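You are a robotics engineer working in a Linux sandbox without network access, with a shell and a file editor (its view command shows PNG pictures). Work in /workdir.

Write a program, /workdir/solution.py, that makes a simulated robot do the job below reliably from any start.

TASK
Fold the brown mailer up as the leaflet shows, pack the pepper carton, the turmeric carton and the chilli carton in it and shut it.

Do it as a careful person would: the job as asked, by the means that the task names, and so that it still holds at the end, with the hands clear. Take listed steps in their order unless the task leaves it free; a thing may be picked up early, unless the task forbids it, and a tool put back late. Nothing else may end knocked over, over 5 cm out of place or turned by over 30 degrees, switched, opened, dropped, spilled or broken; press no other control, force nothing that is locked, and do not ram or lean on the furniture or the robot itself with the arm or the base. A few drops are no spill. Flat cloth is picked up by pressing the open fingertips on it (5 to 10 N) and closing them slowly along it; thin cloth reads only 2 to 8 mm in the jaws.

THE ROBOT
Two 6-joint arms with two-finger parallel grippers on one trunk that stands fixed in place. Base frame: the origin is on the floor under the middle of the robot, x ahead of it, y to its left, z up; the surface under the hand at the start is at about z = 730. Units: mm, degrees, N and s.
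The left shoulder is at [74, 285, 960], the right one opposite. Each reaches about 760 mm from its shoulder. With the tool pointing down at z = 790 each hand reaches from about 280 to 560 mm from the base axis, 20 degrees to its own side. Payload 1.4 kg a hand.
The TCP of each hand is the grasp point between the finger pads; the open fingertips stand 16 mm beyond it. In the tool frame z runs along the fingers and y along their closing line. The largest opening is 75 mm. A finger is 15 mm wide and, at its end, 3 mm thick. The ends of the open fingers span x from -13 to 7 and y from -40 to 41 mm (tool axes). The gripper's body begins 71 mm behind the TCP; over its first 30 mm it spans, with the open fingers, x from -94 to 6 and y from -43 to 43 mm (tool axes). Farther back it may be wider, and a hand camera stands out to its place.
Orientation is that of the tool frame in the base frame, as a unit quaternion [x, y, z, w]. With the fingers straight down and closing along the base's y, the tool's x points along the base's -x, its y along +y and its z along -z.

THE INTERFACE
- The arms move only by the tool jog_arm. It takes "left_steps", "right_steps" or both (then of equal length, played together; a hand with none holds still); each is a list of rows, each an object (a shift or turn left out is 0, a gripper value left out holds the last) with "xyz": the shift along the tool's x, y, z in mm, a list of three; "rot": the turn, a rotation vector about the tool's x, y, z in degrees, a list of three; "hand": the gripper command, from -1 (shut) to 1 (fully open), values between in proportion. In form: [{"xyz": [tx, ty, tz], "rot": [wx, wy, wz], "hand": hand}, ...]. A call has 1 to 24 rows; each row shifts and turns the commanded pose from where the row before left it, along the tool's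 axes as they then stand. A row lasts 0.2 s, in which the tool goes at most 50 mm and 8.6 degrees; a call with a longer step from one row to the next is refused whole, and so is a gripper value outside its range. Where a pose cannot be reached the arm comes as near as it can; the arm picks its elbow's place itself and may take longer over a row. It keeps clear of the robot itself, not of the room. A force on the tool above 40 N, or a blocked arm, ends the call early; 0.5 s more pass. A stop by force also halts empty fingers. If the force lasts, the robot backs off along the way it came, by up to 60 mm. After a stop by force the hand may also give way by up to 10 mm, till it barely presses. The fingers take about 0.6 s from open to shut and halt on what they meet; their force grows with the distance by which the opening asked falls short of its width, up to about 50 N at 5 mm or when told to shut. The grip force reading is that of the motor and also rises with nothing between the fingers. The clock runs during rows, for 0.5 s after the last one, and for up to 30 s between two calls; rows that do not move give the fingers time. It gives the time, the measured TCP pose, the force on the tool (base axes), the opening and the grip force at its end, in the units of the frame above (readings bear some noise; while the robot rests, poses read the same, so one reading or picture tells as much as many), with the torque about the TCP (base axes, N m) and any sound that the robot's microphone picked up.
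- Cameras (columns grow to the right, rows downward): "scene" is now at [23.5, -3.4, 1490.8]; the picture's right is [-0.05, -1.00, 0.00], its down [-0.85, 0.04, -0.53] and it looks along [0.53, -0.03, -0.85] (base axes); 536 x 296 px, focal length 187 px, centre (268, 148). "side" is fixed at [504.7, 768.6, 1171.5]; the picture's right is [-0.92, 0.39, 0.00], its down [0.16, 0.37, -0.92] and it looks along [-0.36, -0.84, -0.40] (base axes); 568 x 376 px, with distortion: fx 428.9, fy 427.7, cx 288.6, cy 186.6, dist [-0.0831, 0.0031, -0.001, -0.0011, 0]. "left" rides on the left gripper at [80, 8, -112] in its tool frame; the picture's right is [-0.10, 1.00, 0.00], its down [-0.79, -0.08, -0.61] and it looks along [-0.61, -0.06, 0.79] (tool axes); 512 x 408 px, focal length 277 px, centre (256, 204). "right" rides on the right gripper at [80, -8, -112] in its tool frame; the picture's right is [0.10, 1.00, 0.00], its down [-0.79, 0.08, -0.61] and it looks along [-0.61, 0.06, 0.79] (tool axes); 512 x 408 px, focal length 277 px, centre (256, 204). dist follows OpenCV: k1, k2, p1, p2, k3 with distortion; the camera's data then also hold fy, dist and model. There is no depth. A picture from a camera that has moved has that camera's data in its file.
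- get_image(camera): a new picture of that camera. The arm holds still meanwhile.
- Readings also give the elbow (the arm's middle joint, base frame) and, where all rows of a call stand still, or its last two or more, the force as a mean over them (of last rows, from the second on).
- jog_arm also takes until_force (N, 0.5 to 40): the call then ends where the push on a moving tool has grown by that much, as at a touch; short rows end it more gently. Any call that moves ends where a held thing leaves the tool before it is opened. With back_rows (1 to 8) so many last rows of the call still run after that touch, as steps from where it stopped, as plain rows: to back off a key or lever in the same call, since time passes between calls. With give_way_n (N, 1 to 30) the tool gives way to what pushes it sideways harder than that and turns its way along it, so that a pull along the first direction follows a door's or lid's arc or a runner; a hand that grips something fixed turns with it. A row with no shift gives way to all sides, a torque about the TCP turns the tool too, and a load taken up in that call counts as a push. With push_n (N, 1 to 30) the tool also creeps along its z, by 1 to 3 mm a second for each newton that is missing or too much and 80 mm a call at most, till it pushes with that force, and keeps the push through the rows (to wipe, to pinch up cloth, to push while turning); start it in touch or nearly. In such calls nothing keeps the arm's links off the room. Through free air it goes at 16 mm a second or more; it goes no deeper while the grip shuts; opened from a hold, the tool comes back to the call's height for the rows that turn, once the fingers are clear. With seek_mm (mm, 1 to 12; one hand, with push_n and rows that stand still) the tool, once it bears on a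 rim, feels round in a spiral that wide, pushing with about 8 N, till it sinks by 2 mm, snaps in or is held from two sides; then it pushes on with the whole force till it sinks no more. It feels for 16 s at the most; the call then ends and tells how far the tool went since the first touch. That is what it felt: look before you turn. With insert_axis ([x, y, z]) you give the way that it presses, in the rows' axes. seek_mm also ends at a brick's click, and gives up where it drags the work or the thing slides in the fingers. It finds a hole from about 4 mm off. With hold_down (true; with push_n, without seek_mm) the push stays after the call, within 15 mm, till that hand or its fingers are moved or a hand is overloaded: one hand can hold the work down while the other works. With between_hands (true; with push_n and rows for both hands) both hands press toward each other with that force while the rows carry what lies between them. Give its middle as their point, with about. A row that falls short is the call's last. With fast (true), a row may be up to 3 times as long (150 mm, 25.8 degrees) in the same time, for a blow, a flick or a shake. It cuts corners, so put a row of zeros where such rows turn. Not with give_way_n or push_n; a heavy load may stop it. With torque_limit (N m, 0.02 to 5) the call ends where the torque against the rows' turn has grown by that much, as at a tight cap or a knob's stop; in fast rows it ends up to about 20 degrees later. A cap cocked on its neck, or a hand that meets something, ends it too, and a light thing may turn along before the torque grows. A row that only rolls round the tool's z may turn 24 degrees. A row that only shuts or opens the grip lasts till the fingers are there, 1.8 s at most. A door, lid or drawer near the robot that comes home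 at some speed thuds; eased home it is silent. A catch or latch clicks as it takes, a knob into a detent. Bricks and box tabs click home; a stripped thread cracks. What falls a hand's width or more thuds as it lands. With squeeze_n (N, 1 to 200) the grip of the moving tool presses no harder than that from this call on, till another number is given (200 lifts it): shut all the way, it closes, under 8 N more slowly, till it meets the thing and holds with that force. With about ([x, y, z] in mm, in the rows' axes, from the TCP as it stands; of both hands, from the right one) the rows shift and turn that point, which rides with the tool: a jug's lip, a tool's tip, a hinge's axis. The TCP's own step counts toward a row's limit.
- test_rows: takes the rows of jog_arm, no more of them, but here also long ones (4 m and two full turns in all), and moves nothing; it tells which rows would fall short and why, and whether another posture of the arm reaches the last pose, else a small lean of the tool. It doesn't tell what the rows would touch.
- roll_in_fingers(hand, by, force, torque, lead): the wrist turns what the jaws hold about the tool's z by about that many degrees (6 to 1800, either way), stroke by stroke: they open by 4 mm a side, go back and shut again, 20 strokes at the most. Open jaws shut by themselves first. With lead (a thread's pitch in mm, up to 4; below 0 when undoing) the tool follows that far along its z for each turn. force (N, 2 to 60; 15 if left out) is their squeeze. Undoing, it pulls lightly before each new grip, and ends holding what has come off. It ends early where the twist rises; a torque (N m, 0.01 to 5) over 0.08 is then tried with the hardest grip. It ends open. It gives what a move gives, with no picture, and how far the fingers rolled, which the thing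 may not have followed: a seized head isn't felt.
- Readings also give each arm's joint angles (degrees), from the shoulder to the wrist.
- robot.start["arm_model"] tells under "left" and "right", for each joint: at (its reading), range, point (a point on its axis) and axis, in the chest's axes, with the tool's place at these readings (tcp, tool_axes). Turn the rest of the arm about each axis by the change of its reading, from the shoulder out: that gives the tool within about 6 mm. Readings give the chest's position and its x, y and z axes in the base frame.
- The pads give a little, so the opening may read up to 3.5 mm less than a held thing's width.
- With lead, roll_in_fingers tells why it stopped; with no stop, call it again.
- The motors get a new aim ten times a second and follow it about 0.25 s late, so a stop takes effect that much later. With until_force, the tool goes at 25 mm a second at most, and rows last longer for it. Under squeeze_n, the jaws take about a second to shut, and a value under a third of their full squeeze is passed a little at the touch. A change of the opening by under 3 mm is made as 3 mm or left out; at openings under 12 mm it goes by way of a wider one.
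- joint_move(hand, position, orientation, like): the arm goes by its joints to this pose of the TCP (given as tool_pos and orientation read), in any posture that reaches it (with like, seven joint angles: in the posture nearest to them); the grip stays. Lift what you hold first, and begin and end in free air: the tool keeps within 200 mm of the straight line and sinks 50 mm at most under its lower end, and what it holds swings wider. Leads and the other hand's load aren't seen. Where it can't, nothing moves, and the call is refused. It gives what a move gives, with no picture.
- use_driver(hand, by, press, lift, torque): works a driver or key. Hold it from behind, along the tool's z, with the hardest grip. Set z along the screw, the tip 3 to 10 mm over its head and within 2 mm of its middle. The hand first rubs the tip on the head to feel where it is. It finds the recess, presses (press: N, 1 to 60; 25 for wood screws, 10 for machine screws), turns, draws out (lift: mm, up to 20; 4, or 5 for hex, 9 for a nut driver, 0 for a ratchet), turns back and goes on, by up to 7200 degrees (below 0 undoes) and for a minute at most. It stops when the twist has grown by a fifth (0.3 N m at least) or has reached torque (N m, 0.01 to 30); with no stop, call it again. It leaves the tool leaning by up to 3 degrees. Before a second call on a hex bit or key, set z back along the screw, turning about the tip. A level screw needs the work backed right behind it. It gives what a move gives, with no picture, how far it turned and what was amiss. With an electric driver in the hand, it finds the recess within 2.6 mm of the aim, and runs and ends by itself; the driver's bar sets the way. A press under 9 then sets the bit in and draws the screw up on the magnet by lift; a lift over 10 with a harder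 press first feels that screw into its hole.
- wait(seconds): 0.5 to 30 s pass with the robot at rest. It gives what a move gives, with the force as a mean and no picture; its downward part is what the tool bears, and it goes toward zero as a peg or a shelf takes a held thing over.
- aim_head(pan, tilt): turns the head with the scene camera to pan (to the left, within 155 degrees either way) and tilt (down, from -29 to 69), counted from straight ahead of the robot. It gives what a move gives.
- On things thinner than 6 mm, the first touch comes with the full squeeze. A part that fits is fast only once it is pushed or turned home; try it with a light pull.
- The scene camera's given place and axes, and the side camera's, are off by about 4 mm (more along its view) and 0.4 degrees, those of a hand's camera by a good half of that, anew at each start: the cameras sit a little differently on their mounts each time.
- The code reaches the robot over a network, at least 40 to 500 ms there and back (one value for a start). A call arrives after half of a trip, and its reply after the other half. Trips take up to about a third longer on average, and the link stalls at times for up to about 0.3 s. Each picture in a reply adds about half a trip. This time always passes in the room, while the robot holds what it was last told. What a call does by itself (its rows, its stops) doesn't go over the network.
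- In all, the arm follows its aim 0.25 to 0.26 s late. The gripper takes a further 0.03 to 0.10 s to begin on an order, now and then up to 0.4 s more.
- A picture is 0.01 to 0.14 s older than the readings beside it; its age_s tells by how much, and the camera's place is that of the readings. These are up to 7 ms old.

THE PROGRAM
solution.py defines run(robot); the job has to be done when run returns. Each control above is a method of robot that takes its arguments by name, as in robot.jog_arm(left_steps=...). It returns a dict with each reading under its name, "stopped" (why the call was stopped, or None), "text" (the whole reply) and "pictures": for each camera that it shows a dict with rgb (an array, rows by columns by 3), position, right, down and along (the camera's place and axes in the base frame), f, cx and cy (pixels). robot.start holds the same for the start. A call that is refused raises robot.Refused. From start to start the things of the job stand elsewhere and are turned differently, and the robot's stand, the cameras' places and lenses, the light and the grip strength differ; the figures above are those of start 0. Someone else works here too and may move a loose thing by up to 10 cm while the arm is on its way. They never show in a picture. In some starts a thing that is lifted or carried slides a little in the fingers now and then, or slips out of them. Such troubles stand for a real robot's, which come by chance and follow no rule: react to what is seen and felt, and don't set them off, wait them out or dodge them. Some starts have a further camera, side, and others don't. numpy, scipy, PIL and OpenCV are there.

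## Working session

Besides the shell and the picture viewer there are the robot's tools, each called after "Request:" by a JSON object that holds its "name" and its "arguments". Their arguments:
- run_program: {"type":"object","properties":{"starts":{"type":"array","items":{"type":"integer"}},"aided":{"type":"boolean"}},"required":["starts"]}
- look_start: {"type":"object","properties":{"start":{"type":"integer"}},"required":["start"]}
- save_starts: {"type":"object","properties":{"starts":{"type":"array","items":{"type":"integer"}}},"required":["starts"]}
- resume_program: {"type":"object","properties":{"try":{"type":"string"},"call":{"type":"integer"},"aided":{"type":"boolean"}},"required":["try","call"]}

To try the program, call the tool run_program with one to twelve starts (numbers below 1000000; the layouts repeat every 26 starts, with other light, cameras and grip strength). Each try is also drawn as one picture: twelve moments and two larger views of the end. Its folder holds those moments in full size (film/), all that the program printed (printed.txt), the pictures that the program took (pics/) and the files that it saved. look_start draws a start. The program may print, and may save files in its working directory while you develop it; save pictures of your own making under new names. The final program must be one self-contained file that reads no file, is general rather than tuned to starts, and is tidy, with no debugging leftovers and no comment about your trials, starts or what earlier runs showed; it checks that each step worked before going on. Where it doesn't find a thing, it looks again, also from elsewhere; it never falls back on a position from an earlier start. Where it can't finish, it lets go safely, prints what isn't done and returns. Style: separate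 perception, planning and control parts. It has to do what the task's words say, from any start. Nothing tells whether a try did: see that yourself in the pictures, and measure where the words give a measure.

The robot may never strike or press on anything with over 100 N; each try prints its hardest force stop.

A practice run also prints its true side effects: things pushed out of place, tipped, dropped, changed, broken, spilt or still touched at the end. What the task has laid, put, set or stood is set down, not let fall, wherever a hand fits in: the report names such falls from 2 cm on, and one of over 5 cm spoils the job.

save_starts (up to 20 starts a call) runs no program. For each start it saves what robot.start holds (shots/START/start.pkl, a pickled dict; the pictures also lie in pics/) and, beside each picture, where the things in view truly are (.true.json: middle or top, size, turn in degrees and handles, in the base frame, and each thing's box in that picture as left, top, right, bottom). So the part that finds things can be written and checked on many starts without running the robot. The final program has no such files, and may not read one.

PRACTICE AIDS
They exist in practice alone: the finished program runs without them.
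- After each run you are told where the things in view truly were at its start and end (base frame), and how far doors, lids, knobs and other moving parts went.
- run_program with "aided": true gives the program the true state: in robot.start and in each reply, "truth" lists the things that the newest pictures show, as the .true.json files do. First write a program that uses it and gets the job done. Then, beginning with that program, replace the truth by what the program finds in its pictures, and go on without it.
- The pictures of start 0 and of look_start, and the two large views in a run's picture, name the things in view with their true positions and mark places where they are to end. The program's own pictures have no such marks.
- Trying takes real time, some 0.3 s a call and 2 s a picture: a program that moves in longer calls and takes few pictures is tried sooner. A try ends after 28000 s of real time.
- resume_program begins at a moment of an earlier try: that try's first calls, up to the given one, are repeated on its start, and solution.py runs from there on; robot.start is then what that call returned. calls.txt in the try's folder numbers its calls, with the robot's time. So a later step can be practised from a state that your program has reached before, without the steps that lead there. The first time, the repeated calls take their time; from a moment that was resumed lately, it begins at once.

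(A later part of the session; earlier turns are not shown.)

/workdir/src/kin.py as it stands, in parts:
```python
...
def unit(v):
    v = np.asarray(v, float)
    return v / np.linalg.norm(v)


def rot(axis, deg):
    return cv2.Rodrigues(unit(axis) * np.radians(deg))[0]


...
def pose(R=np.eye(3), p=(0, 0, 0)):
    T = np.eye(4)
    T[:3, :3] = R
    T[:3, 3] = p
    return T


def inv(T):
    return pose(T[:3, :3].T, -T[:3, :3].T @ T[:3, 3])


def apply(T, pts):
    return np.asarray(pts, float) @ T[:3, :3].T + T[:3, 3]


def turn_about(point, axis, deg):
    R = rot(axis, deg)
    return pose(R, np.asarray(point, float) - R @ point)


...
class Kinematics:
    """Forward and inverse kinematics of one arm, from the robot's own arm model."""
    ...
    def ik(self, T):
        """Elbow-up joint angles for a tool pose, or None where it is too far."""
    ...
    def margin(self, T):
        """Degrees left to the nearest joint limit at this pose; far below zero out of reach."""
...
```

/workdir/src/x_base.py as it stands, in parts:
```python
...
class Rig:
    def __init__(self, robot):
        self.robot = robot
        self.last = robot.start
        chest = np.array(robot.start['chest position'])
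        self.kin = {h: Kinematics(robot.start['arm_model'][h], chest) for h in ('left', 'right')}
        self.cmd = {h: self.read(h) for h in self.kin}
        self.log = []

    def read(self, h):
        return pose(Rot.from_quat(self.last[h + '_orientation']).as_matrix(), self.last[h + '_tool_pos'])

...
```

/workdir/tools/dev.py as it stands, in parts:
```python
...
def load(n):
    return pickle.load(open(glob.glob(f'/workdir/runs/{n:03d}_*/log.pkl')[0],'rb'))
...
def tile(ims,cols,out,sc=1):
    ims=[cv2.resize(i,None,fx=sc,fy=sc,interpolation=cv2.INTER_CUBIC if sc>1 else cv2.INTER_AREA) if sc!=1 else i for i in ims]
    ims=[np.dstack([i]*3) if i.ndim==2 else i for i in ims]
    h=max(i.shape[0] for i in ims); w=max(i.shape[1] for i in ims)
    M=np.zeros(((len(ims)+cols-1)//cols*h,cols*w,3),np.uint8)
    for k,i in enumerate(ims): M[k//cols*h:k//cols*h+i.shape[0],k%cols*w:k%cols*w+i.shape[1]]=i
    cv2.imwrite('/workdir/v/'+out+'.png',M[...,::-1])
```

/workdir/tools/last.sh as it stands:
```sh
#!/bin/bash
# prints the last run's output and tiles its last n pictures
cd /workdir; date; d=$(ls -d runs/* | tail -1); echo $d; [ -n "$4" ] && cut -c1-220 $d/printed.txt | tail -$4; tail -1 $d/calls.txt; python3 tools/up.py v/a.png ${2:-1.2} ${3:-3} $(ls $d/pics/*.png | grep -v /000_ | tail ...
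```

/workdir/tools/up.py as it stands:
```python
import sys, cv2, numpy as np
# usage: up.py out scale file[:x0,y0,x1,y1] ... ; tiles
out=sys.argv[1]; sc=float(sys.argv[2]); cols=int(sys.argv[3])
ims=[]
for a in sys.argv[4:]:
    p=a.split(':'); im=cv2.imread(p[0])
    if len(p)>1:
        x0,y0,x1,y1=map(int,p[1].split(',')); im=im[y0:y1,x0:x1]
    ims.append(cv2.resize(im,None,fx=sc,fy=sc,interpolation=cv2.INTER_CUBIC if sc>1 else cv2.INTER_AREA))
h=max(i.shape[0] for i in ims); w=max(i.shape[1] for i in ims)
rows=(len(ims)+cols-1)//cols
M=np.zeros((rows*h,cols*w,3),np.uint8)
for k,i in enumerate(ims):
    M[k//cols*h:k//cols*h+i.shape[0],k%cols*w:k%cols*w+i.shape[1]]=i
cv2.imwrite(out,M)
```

Request:
{"name": "run_program", "arguments": {"starts": [1], "aided": true}}

```text
start 1: the program ran to its end; ended at 174 s after 85 calls; force stops 0; side effects: parcel is still touched; parcel front is still touched; picture: runs/007_start1/film.png
truly, at the start (base frame, mm): brown mailer middle [401.0, 5.0, 741.0], turned -45.0 degrees; pepper carton middle [256.0, 248.0, 748.0], turned -132.0 degrees; brown mailer inside top [404.0, 8.0, 742.0], turned -45.0 degrees; turmeric carton middle [552.0, -187.0, 748.0], turned -11.0 degrees; chilli carton middle [677.0, -146.0, 748.0], turned -64.0 degrees; brown mailer front wall middle [350.0, -46.0, 741.0], turned to 0.0 degrees (shut 90.0, open 0.0); brown mailer right front ear middle [424.0, -117.0, 741.0], turned to -0.0 degrees (shut 90.0, open 0.0); brown mailer left inner wall middle [282.0, 124.0, 741.0], turned to -0.0 degrees (shut 90.0, open 0.0); brown mailer left wall top middle [302.0, 104.0, 741.0], turned to -0.0 degrees (shut 90.0, open 0.0); brown mailer left outer wall middle [322.0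, 84.0, 741.0], turned to 0.0 degrees (shut 90.0, open 0.0); brown mailer left back ear middle [378.0, 128.0, 741.0], turned to 0.0 degrees (shut 90.0, open 0.0); brown mailer left front ear middle [278.0, 28.0, 741.0], turned to -0.0 degrees (shut 90.0, open 0.0); brown mailer left lid wing middle [434.0, 175.0, 741.0], turned to 0.0 degrees (shut 90.0, open 0.0); brown mailer right outer wall middle [480.0, -74.0, 741.0], turned to 0.0 degrees (shut 90.0, open 0.0); brown mailer right wall top middle [500.0, -94.0, 741.0], turned to -0.0 degrees (shut 90.0, open 0.0); brown mailer back wall middle [452.0, 56.0, 741.0], turned to -0.0 degrees (shut 90.0, open 0.0)
truly, at the end (base frame, mm): brown mailer middle [389.0, -13.0, 741.0], turned -39.0 degrees; pepper carton middle [256.0, 247.0, 748.0], turned -132.0 degrees; brown mailer inside top [392.0, -10.0, 742.0], turned -39.0 degrees; turmeric carton middle [552.0, -187.0, 748.0], turned -11.0 degrees; chilli carton middle [677.0, -146.0, 748.0], turned -64.0 degrees; brown mailer left outer wall middle [303.0, 58.0, 741.0], turned to 0.3 degrees (shut 90.0, open 0.0); brown mailer right front ear middle [424.0, -132.0, 741.0], turned to 0.1 degrees (shut 90.0, open 0.0); brown mailer front wall middle [344.0, -68.0, 741.0], turned to -0.0 degrees (shut 90.0, open 0.0); brown mailer left front ear middle [265.0, -2.0, 741.0], turned to 0.1 degrees (shut 90.0, open 0.0); brown mailer left wall top middle [281.0, 76.0, 741.0], turned to -0.0 degrees (shut 90.0, open 0.0); brown mailer left back ear middle [354.0, 107.0, 741.0], turned to 0.3 degrees (shut 90.0, open 0.0); brown mailer right outer wall middle [476.0, -84.0, 741.0], turned to 0.0 degrees (shut 90.0, open 0.0); brown mailer back wall middle [435.0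, 43.0, 741.0], turned to -0.0 degrees (shut 90.0, open 0.0); brown mailer left inner wall middle [259.0, 94.0, 741.0], turned to -0.0 degrees (shut 90.0, open 0.0); brown mailer right wall top middle [498.0, -102.0, 741.0], turned to 0.0 degrees (shut 90.0, open 0.0); sample parcel work board middle [449.0, 53.0, 735.0], turned -45.0 degrees
truly, parts that move: brown mailer front wall turns from 90 (shut) to 0 (open) degrees: 0 at the start, 0 to 11.1 on the way, -0 at the end; brown mailer right front ear turns from 90 (shut) to 0 (open) degrees: -0 at the start, -0 to 0.1 on the way, 0.1 at the end; brown mailer left inner wall turns from 90 (shut) to 0 (open) degrees: -0 at the start, -0 to -0 on the way, -0 at the end; brown mailer left wall top turns from 90 (shut) to 0 (open) degrees: -0 at the start, -0 to -0 on the way, -0 at the end; brown mailer left outer wall turns from 90 (shut) to 0 (open) degrees: 0 at the start, 0 to 0.3 on the way, 0.3 at the end; brown mailer left back ear turns from 90 (shut) to 0 (open) degrees: 0 at the start, 0 to 0.3 on the way, 0.3 at the end; brown mailer left front ear turns from 90 (shut) to 0 (open) degrees: -0 at the start, -0 to 0.1 on the way, 0.1 at the end; brown mailer left lid wing turns from 90 (shut) to 0 (open) degrees: 0 at the start, 0 to 0 on the way, 0 at the end
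 -2.8 -2.8]
74  Rz12 M[404.0, 4.0, 741.0] -44.0 t0 {'fw': 11.1} tip[ 62.3 -96.2   8. ] F[ 1.3  1.2 -2.5]
77 released M[404.0, 4.0, 741.0] -44.0 t0 {} tip[  62.6 -109.8    8.5] F[ 0.4  3.3 -1.5]
84 tilt25 R-2 M[404.0, 4.0, 741.0] -44.0 t0 {} tip[  62.3 -104.2   -0.5] F[-0.7 -1.   3.5]
87  Rv M[405.0, 4.0, 741.0] -44.0 t0 {} tip[ 62.4 -95.7   1.8] F[-0.4 -2.9  1.3]
89  Rv M[405.0, 4.0, 741.0] -44.0 t0 {} tip[ 62.6 -87.3   3.5] F[-0.4 -2.6  1.2]
90  Rz1.5 M[405.0, 4.0, 741.0] -44.0 t0 {} tip[ 61.8 -87.7   3.6] F[ 0.2 -0.5 -0.5]
92  Rz3 M[405.0, 4.0, 741.0] -44.0 t0 {} tip[ 61.5 -88.2   4.9] F[ 0.6  0.8 -2.5]
94  Rz5 M[405.0, 4.0, 741.0] -44.0 t0 {} tip[ 61.4 -88.1   6.1] F[ 1.   0.9 -1.9]
96  Rz8 M[405.0, 4.0, 741.0] -44.0 t0 {} tip[ 61.2 -88.6   9.9] F[ 0.6 -0.  -2.4]
98  Rz12 M[405.0, 4.0, 741.0] -44.0 t0 {} tip[ 61.2 -88.7  13.3] F[ 0.4  0.4 -2. ]
ok [(6, 14)]
104 drag M[403.0, -1.0, 741.0] -44.0 t0 {} tip[-54.2  -7.8   1.6] F[0.3 3.1 6.3]
106 drag M[395.0, -10.0, 741.0] -43.0 t0 {} tip[-52.5 -25.6   1.7] F[-1.8  1.5  3.5]
108 drag M[388.0, -15.0, 741.0] -42.0 t0 {} tip[-52.9 -36.7   1.6] F[0.1 1.9 4.2]
110 drag M[388.0, -16.0, 741.0] -42.0 t0 {} tip[-53.1 -35.9   0.1] F[-3.   1.2 10. ]
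112 under M[388.0, -15.0, 741.0] -42.0 t0 {} tip[ 60.7 -95.3  -6.7] F[-0.7 -2.8  1. ]
115 arc20 M[389.0, -14.0, 741.0] -40.0 t0 {'low': 0.3, 'lbe': 0.3} tip[ 61.2 -92.6  10. ] F[ 1.  -1.3 -4.3]
118 back M[389.0, -13.0, 741.0] -40.0 t0 {'low': 0.3, 'lbe': 0.3} tip[ 61.  -88.8   0.7] F[  1.7 -10.9  20.6]
121 arc45 M[389.0, -13.0, 741.0] -40.0 t0 {'low': 0.3, 'lbe': 0.3} tip[ 60.4 -77.2  28.4] F[ 0.3 -0.1 -2.3]
124 back M[389.0, -13.0, 741.0] -40.0 t0 {'low': 0.3, 'lbe': 0.3} tip[ 58.6 -87.9   0.5] F[ 1.  -5.9 15.8]
128 arc70 M[389.0, -13.0, 741.0] -40.0 t0 {'low': 0.3, 'lbe': 0.3} tip[ 61.  -61.1  40. ] F[-0.4 -2.1  0.8]
133 back M[389.0, -13.0, 741.0] -40.0 t0 {'low': 0.3, 'lbe': 0.3} tip[ 59.1 -89.    0.7] F[ 0.5 -7.  15.8]
138 arc90 M[389.0, -13.0, 741.0] -40.0 t0 {'low': 0.3, 'lbe': 0.3} tip[ 60.3 -46.   43.1] F[-1.1 -2.8  1. ]
144 back M[389.0, -13.0, 741.0] -40.0 t0 {'low': 0.3, 'lbe': 0.3} tip[ 58.8 -88.1   0.8] F[ 0.5 -5.5 13.3]
150 arc110 M[389.0, -13.0, 741.0] -40.0 t0 {'low': 0.3, 'lbe': 0.3} tip[ 61.5 -33.   38.8] F[-0.1 -1.4  0.7]
158 back M[389.0, -13.0, 741.0] -40.0 t0 {'low': 0.3, 'lbe': 0.3} tip[ 58.4 -87.9   0.3] F[ 1.1 -9.8 19.1]
163 w5 M[389.0, -13.0, 741.0] -39.0 t0 {'low': 0.3, 'lbe': 0.3}
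174 w15 M[389.0, -13.0, 741.0] -39.0 t0 {'low': 0.3, 'lbe': 0.3}
```

```bash
cd /workdir; tools/last.sh 6 1.1 3 70
```

```text
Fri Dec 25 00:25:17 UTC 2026
runs/007_start1
4 L M[401.0, 5.0, 741.0] -45.0 t0 {} tip[-60.5   0.1  -0.8] F[-6.1  0.1 15.9]
16 tilt6 R-5 M[401.0, 5.0, 741.0] -45.0 t0 {} tip[  60.9 -104.5   -2.1] F[-0.9 -2.8  3.5]
18  Rv M[401.0, 5.0, 741.0] -45.0 t0 {} tip[  59.9 -102.1   -2.5] F[-0.8 -4.1  2.5]
20  Rv M[401.0, 5.0, 741.0] -45.0 t0 {'fw': 0.4} tip[ 60.3 -99.8  -1.9] F[-0.9 -5.5  0.8]
21  Rz1.5 M[402.0, 5.0, 741.0] -45.0 t0 {'fw': 1.1} tip[ 60.4 -99.8  -0.9] F[-0.3 -4.6 -0. ]
23  Rz3 M[402.0, 5.0, 741.0] -45.0 t0 {'fw': 1.5} tip[ 60.6 -99.6  -0.5] F[-0.5 -4.3 -0.3]
24  Rz5 M[402.0, 5.0, 741.0] -45.0 t0 {'fw': 2.3} tip[ 60.8 -99.    0.7] F[ 0.3 -2.2 -1.9]
26  Rz8 M[402.0, 5.0, 741.0] -45.0 t0 {'fw': 1.0} tip[ 62.2 -93.5   3.4] F[ 0.5 -0.3 -1.9]
28  Rz12 M[402.0, 5.0, 741.0] -45.0 t0 {'fw': 1.0} tip[ 63.2 -90.5   7.4] F[ 0.9  1.9 -2. ]
38 tilt12 R-4 M[402.0, 4.0, 741.0] -45.0 t0 {'fw': 1.0} tip[  62.2 -104.5   -1.9] F[-0.4 -1.9  4.9]
40  Rv M[402.0, 4.0, 741.0] -45.0 t0 {'fw': 0.5} tip[ 62.3 -99.5  -1.3] F[-0.9 -4.   1.9]
42  Rv M[402.0, 4.0, 741.0] -45.0 t0 {'fw': 0.7} tip[ 61.6 -99.3  -1.4] F[-0.  -5.3  1.4]
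44  Rz1.5 M[402.0, 4.0, 741.0] -45.0 t0 {'fw': 1.0} tip[ 61.7 -99.1  -0.8] F[ 0.6 -4.3 -0.5]
45  Rz3 M[403.0, 4.0, 741.0] -45.0 t0 {'fw': 1.5} tip[ 61.7 -98.9  -0.2] F[ 1.1 -2.7 -1.3]
47  Rz5 M[403.0, 4.0, 741.0] -45.0 t0 {'fw': 2.0} tip[ 61.8 -98.5   0.4] F[ 0.9 -2.  -2. ]
48  Rz8 M[403.0, 4.0, 741.0] -45.0 t0 {'fw': 1.1} tip[ 63.1 -92.4   5.6] F[ 0.8  1.3 -1.8]
51  Rz12 M[403.0, 4.0, 741.0] -45.0 t0 {'fw': 1.1} tip[ 62.4 -90.7   8.8] F[ 0.9  1.5 -1.5]
60 tilt6 R-4 M[403.0, 4.0, 741.0] -45.0 t0 {'fw': 1.1} tip[  60.3 -104.3   -2.5] F[ 0.1 -1.2  3.9]
63  Rv M[403.0, 4.0, 741.0] -45.0 t0 {'fw': 0.9} tip[ 60.9 -99.3  -1.6] F[-0.3 -4.9  1. ]
65  Rv M[403.0, 4.0, 741.0] -45.0 t0 {'fw': 1.6} tip[ 61.3 -98.2  -1.3] F[-0.5 -7.2  1. ]
67  Rz1.5 M[404.0, 4.0, 741.0] -45.0 t0 {'fw': 1.5} tip[ 61.3 -98.   -1.1] F[ 0.9 -4.5 -0.3]
68  Rz3 M[404.0, 4.0, 741.0] -45.0 t0 {'fw': 1.6} tip[ 61.6 -97.6  -0.6] F[ 0.4 -3.3 -1.3]
70  Rz5 M[404.0, 4.0, 741.0] -45.0 t0 {'fw': 2.4} tip[ 61.7 -97.2   0.2] F[ 0.9 -3.  -2.1]
72  Rz8 M[404.0, 4.0, 741.0] -45.0 t0 {'fw': 5.8} tip[ 61.8 -97.    3.4] F[ 0.8 -2.8 -2.8]
74  Rz12 M[404.0, 4.0, 741.0] -44.0 t0 {'fw': 11.1} tip[ 62.3 -96.2   8. ] F[ 1.3  1.2 -2.5]
77 released M[404.0, 4.0, 741.0] -44.0 t0 {} tip[  62.6 -109.8    8.5] F[ 0.4  3.3 -1.5]
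84 tilt25 R-2 M[404.0, 4.0, 741.0] -44.0 t0 {} tip[  62.3 -104.2   -0.5] F[-0.7 -1.   3.5]
87  Rv M[405.0, 4.0, 741.0] -44.0 t0 {} tip[ 62.4 -95.7   1.8] F[-0.4 -2.9  1.3]
89  Rv M[405.0, 4.0, 741.0] -44.0 t0 {} tip[ 62.6 -87.3   3.5] F[-0.4 -2.6  1.2]
90  Rz1.5 M[405.0, 4.0, 741.0] -44.0 t0 {} tip[ 61.8 -87.7   3.6] F[ 0.2 -0.5 -0.5]
92  Rz3 M[405.0, 4.0, 741.0] -44.0 t0 {} tip[ 61.5 -88.2   4.9] F[ 0.6  0.8 -2.5]
94  Rz5 M[405.0, 4.0, 741.0] -44.0 t0 {} tip[ 61.4 -88.1   6.1] F[ 1.   0.9 -1.9]
96  Rz8 M[405.0, 4.0, 741.0] -44.0 t0 {} tip[ 61.2 -88.6   9.9] F[ 0.6 -0.  -2.4]
98  Rz12 M[405.0, 4.0, 741.0] -44.0 t0 {} tip[ 61.2 -88.7  13.3] F[ 0.4  0.4 -2. ]
ok [(6, 14)]
104 drag M[403.0, -1.0, 741.0] -44.0 t0 {} tip[-54.2  -7.8   1.6] F[0.3 3.1 6.3]
106 drag M[395.0, -10.0, 741.0] -43.0 t0 {} tip[-52.5 -25.6   1.7] F[-1.8  1.5  3.5]
108 drag M[388.0, -15.0, 741.0] -42.0 t0 {} tip[-52.9 -36.7   1.6] F[0.1 1.9 4.2]
110 drag M[388.0, -16.0, 741.0] -42.0 t0 {} tip[-53.1 -35.9   0.1] F[-3.   1.2 10. ]
112 under M[388.0, -15.0, 741.0] -42.0 t0 {} tip[ 60.7 -95.3  -6.7] F[-0.7 -2.8  1. ]
115 arc20 M[389.0, -14.0, 741.0] -40.0 t0 {'low': 0.3, 'lbe': 0.3} tip[ 61.2 -92.6  10. ] F[ 1.  -1.3 -4.3]
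118 back M[389.0, -13.0, 741.0] -40.0 t0 {'low': 0.3, 'lbe': 0.3} tip[ 61.  -88.8   0.7] F[  1.7 -10.9  20.6]
121 arc45 M[389.0, -13.0, 741.0] -40.0 t0 {'low': 0.3, 'lbe': 0.3} tip[ 60.4 -77.2  28.4] F[ 0.3 -0.1 -2.3]
124 back M[389.0, -13.0, 741.0] -40.0 t0 {'low': 0.3, 'lbe': 0.3} tip[ 58.6 -87.9   0.5] F[ 1.  -5.9 15.8]
128 arc70 M[389.0, -13.0, 741.0] -40.0 t0 {'low': 0.3, 'lbe': 0.3} tip[ 61.  -61.1  40. ] F[-0.4 -2.1  0.8]
133 back M[389.0, -13.0, 741.0] -40.0 t0 {'low': 0.3, 'lbe': 0.3} tip[ 59.1 -89.    0.7] F[ 0.5 -7.  15.8]
138 arc90 M[389.0, -13.0, 741.0] -40.0 t0 {'low': 0.3, 'lbe': 0.3} tip[ 60.3 -46.   43.1] F[-1.1 -2.8  1. ]
144 back M[389.0, -13.0, 741.0] -40.0 t0 {'low': 0.3, 'lbe': 0.3} tip[ 58.8 -88.1   0.8] F[ 0.5 -5.5 13.3]
150 arc110 M[389.0, -13.0, 741.0] -40.0 t0 {'low': 0.3, 'lbe': 0.3} tip[ 61.5 -33.   38.8] F[-0.1 -1.4  0.7]
158 back M[389.0, -13.0, 741.0] -40.0 t0 {'low': 0.3, 'lbe': 0.3} tip[ 58.4 -87.9   0.3] F[ 1.1 -9.8 19.1]
163 w5 M[389.0, -13.0, 741.0] -39.0 t0 {'low': 0.3, 'lbe': 0.3}
174 w15 M[389.0, -13.0, 741.0] -39.0 t0 {'low': 0.3, 'lbe': 0.3}
85 174.2 s wait
```

View /workdir/v/a.png

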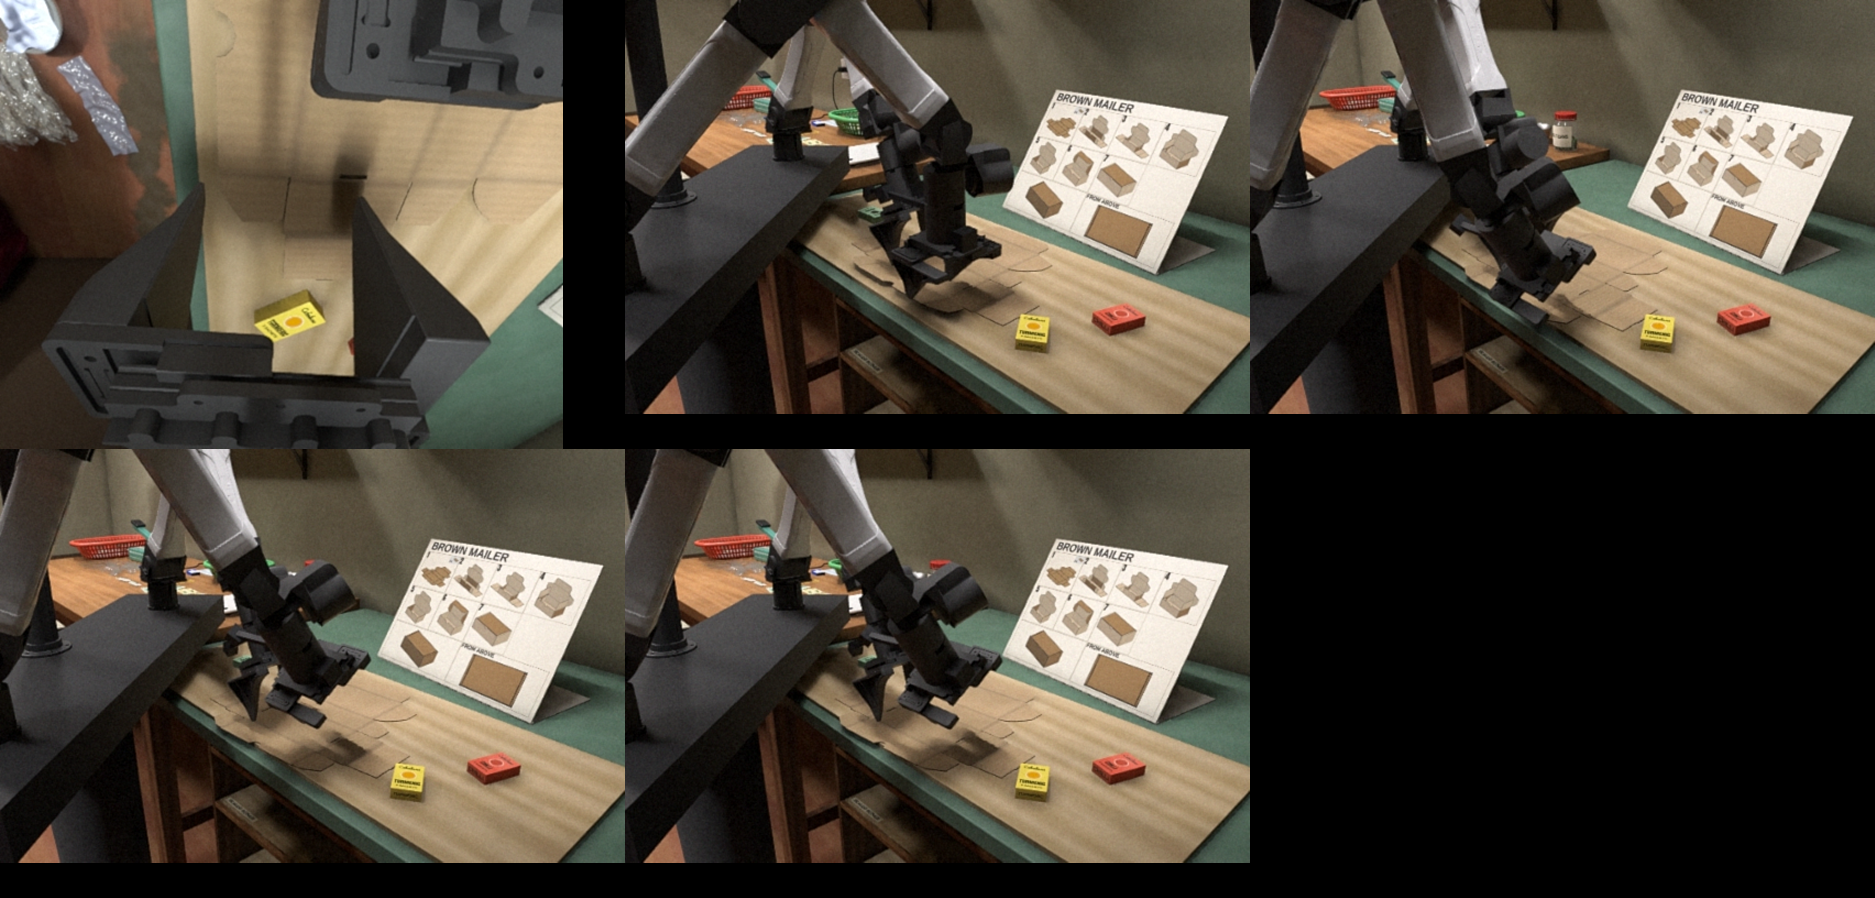

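```bash
cd /workdir; cat > src/blank.py <<'E'


def mirrored(points):
    return [(-u, v) for u, v in points]


def symmetric(half):
    return half + mirrored(half[::-1])


def make_panels():
    """The blank, flat: name -> (parent, hinge point, hinge axis, outline). u points right, v to the lid."""
    notch = [(10.5, -98), (9.1, -92.8), (5.2, -88.9), (0.01, -87.5)]
    tuck = [(75, 188), (75, 216), (72.3, 226), (65, 233.3), (55, 236)]
    panels = {
        'base': (None, (0, 0), X, symmetric([(85.5, -46), (85.5, 46)])),
        'front': ('base', (0, -46), -X, symmetric([(83, -46), (83, -98)] + notch)),
        'back': ('base', (0, 46), X, symmetric([(83, 46), (83, 98)])),
        'lid': ('back', (0, 98), X, symmetric([(77, 98), (77, 188)])),
        'tuck': ('lid', (0, 188), X, symmetric(tuck))}
    ear = [(83, 48.5), (121, 48.5), (125, 52), (125, 80), (96, 96), (83, 96.5)]
    wing = [(77, 101), (85, 102.5), (95, 107), (105, 116), (114, 127), (121, 138), (121, 168), (77, 183)]
    inner = [(143, -43), (192.5, -40.5), (192.5, -9), (194.5, -8), (194.5, 8), (192.5, 9), (192.5, 40.5), (143, 43)]
    for side, s in (('R', 1), ('L', -1)):
        for name, parent, u, outline in (
                ('fear', 'front', 83, [(u, -v) for u, v in ear]), ('bear', 'back', 83, ear), ('wing', 'lid', 77, wing),
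                ('outer', 'base', 85.5, [(85.5, -47), (138, -47), (138, 47), (85.5, 47)]),
                ('top', 'outer' + side, 138, [(138, -43.5), (143, -43.5), (143, 43.5), (138, 43.5)]),
                ('inner', 'top' + side, 143, inner)):
            panels[name + side] = (parent, (s * u, 0), -s * Y, outline if s > 0 else mirrored(outline))
    return {n: (p, np.array([*h, 0.0]), a, np.array([[*q, 0.0] for q in o])) for n, (p, h, a, o) in panels.items()}


PANELS = make_panels()


def panel_frames(angles):
    """Where each panel's flat outline goes in the mailer's frame at these fold angles."""
    frames = {}
    for name, (parent, hinge, axis, _) in PANELS.items():
        frames[name] = np.eye(4) if parent is None else frames[parent] @ turn_about(hinge, axis, angles.get(name, 0.0))
    return frames
E
cat > tools/geo.py <<'E'
from dev import *
exec(open('/workdir/src/blank.py').read())
from scipy.spatial import ConvexHull, cKDTree
st=pickle.load(open('/workdir/shots/1/start.pkl','rb'))
KIN={h:Kinematics(st['arm_model'][h],np.array(st['chest position'])) for h in ('left','right')}
def tool(z,xh):
    z=unit(z); x=unit(np.asarray(xh,float)-z*(np.asarray(xh,float)@z)); return np.column_stack([x,np.cross(z,x),z])
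def boxp(x,y,z): return np.array([[a,b,c] for a in x for b in y for c in z],float)
def cyl(a,b,r,n=10):
    a,b=np.array(a,float),np.array(b,float); d=unit(b-a); e=unit(np.cross(d,[.3,.5,.81])); f=np.cross(d,e)
    t=np.arange(n)*2*np.pi/n; ring=r*(np.outer(np.cos(t),e)+np.outer(np.sin(t),f)); return np.r_[a+ring,b+ring]
SEC=[(16,-5,7,2.0),(-12,-16,7,6),(-32,-38,7,14.5),(-51,-70,7,23),(-66,-80,7,23)]
def hand_parts(h,w):
    P={}
    for s in (-1,1):
        for i,(a,b) in enumerate(zip(SEC,SEC[1:])):
            P[f'f{s}{i}']=np.r_[boxp(a[1:3],[s*w/2,s*(w/2+a[3])],[a[0]]),boxp(b[1:3],[s*w/2,s*(w/2+b[3])],[b[0]])]
    P['body']=boxp([-94,6],[-43,43],[-101,-66]); P['motor']=cyl([-44,0,-101],[-44,0,-195],30)
    c=np.array([80,8 if h=='left' else -8,-112]); P['cam']=c+boxp([-12,12],[-12,12],[-12,12]); P['rod']=cyl([-20,0,-125],c,4,5)
    return P
def arm_parts(h,T,w):
    k=KIN[h]; q=k.ik(T); P={n:apply(T,p) for n,p in hand_parts(h,w).items()}
    if q is None: return P
    fr=k.frames(q); pt=[apply(f,p) for f,p in zip(fr,k.points)]; ax=[f[:3,:3]@a for f,a in zip(fr,k.axes)]
    W=apply(T,k.wrist); o=unit(pt[4]-W)
    P['j5']=cyl(W+o*30,W+o*90,29); P['j4']=cyl(pt[3]-ax[3]*35,pt[3]+ax[3]*35,30); P['l4']=cyl(pt[3],W+o*55,22)
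    P['fore']=cyl(pt[2]+(pt[3]-pt[2])*.1,pt[3],33); P['upper']=cyl(pt[1],pt[2],35)
    return P
def surf(p,step=4):
    H=ConvexHull(p,qhull_options='QJ'); out=[]
    for s in H.simplices:
        a,b,c=p[s]; n=int(max(np.linalg.norm(b-a),np.linalg.norm(c-a),np.linalg.norm(c-b))/step)+1
        i,j=np.mgrid[0:n+1,0:n+1].reshape(2,-1); m=i+j<=n
        out.append(a+np.outer(i[m]/n,b-a)+np.outer(j[m]/n,c-a))
    return np.concatenate(out)
def sdist(pts,p):
    E=ConvexHull(p,qhull_options='QJ').equations
    return (pts@E[:,:3].T+E[:,3]).max(1)
PLAT=boxp([-200,162],[-430,430],[793,860])
def clearance(A,B,step=10):
    best=(1e9,None)
    S={n:surf(p,step) for n,p in A.items()}
    for m,q in B.items():
        E=ConvexHull(q,qhull_options='QJ').equations
        for n,pts in S.items():
            d=(pts@E[:,:3].T+E[:,3]).max(1).min()
            if d<best[0]: best=(round(d,1),n,m)
    return best
def card_parts(M,ang):
    fr=panel_frames(ang)
    return {n:apply(M@fr[n],np.r_[PANELS[n][3]+[0,0,.75],PANELS[n][3]-[0,0,.75]]) for n in PANELS}
def render(groups,eye,at,f=900,size=(640,520),txt=''):
    z=unit(np.array(at,float)-eye); x=unit(np.cross(z,Z+[0,1e-3,0])); y=np.cross(z,x); W=inv(pose(np.column_stack([x,y,z]),eye))
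    im=np.full((size[1],size[0],3),235,np.uint8); zb=np.full((size[1],size[0]),0.0)
    gy,gx=np.mgrid[0:size[1],0:size[0]]
    for parts,col in groups:
        for n,p in parts.items():
            H=ConvexHull(p,qhull_options='QJ'); c=apply(W,p)
            if c[:,2].min()<20: continue
            uv=c[:,:2]/c[:,2:]*f+np.array(size)/2
            for s,e in zip(H.simplices,H.equations):
                if e[:3]@eye+e[3]<0: continue
                t=uv[s]; x0,y0=np.maximum(t.min(0).astype(int),0); x1,y1=np.minimum(t.max(0).astype(int)+2,size)
                if x1<=x0 or y1<=y0: continue
                A=np.c_[t,np.ones(3)]
                if abs(np.linalg.det(A))<1e-3: continue
                B=np.linalg.inv(A); l=np.stack([gx[y0:y1,x0:x1],gy[y0:y1,x0:x1],np.ones((y1-y0,x1-x0))],-1)@B
                iz=l@(1/c[s,2]); m=(l.min(-1)>=-1e-3)&(iz>zb[y0:y1,x0:x1])
                zb[y0:y1,x0:x1][m]=iz[m]; im[y0:y1,x0:x1][m]=np.array(col)*(.62+.38*(e[:3]@unit([.3,-.5,.8])))*(0.85+0.15*((hash(n)%7)/6))
    cv2.putText(im,txt,(4,16),0,.5,(0,0,0),1)
    return im
def scene(M,ang,hands,eye=(250,-420,330),txt='',f=900,at=(0,10,60),size=(640,520)):
    G=[(card_parts(M,ang),(230,180,110))]
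    for h,(T,w) in hands.items(): G.append((arm_parts(h,T,w),(90,130,220) if h=='left' else (220,90,90)))
    return render(G,apply(M,eye),apply(M,at),f,size,txt)
def report(M,ang,hands):
    A={h:arm_parts(h,T,w) for h,(T,w) in hands.items()}; s=''
    for h in A:
        q=KIN[h].ik(hands[h][0])
        s+=f"{h[0]} m{KIN[h].margin(hands[h][0]):.0f} q{None if q is None else q.round(0)} plat{clearance({n:p for n,p in A[h].items() if n!='upper'},{'p':PLAT},15)[:2]} card{clearance(A[h],card_parts(M,ang),3) if ang is not None else ''}\n"
    if len(A)==2: s+=f"  arms {clearance(A['left'],A['right'])}"
    return s.replace('np.float64','')
def place(M,p,R,pt): return M@pose(R,np.asarray(p,float)-R@np.asarray(pt,float))
E
cd tools; python3 - <<'E'
from geo import *
M=pose(rot(Z,-45),[401,5,741])
ims=[]
def t(name,ang,L,R):
    hands={'left':L,'right':R}; print(name); print(report(M,ang,hands)); ims.append(scene(M,ang,hands,txt=name,f=700))
t('refused',{},(place(M,[-50,0,0],tool(rot(Y,-20)@-Z,-X),[7,0,16]),75),(place(M,[45,-106,60],tool(rot(X,20)@-Z,X),[0,38,16]),75))
t('ok',{},(place(M,[-60,0,0],tool(rot(Y,-25)@-Z,-X),[7,0,16]),75),(place(M,[62,-33,38],tool(rot(X,35)@-Z,-X),[0,-38,16]),75))
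L=(place(M,[15,38,1],tool(rot(X,-25)@rot(Y,-25)@-Z,-X),[7,0,16]),0)
t('new0',{},L,(place(M,[25,-90,0],tool(rot(X,6)@-Z,-X),[0,-38,16]),75))
t('new1',{'front':90},L,(place(M,[25,-47,40],tool(rot(X,25)@-Z,-X),[0,0,16]),0))
t('new2',{'front':150},L,(place(M,[25,-10,22],tool(rot(X,25)@-Z,-X),[0,0,16]),0))
tile(ims,3,'a')
E
```

```text
refused
l m45 q[ 40.  37. 110.  13.  88.  -5.] plat((110.5), 'cam') card((-0.7), 'f10', 'base')
r m24 q[ 40.  18. 124.  18.  88. -94.] plat((97.8), 'body') card((58.7), 'f10', 'front')
  arms ((-5.8), 'body', 'f-12')
ok
l m35 q[ 40.  32. 120.   3.  88.  -5.] plat((97.4), 'cam') card((-0.7), 'f10', 'base')
r m37 q[ 24.  30. 118.  -1.  78.  73.] plat((148.1), 'cam') card((36.4), 'f-10', 'outerR')
  arms ((19.6), 'body', 'cam')
new0
l m58 q[26. 52. 86. 23. 60. -8.] plat((173.5), 'fore') card((-0.6), 'f10', 'base')
r m42 q[ 31.  41. 102.  31.  89.  76.] plat((130.3), 'cam') card((-0.7), 'f-10', 'front')
  arms ((25.8), 'body', 'f12')
new1
l m58 q[26. 52. 86. 23. 60. -8.] plat((173.5), 'fore') card((-0.6), 'f10', 'base')
r m32 q[ 29.  27. 123.   6.  83.  76.] plat((103.7), 'cam') card((-0.7), 'f10', 'front')
  arms ((61.0), 'body', 'body')
new2
l m58 q[26. 52. 86. 23. 60. -8.] plat((173.5), 'fore') card((-0.6), 'f10', 'base')
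r m41 q[ 31.  36. 113.   7.  84.  77.] plat((129.9), 'cam') card((0.1), 'f10', 'front')
  arms ((31.7), 'body', 'body')
```

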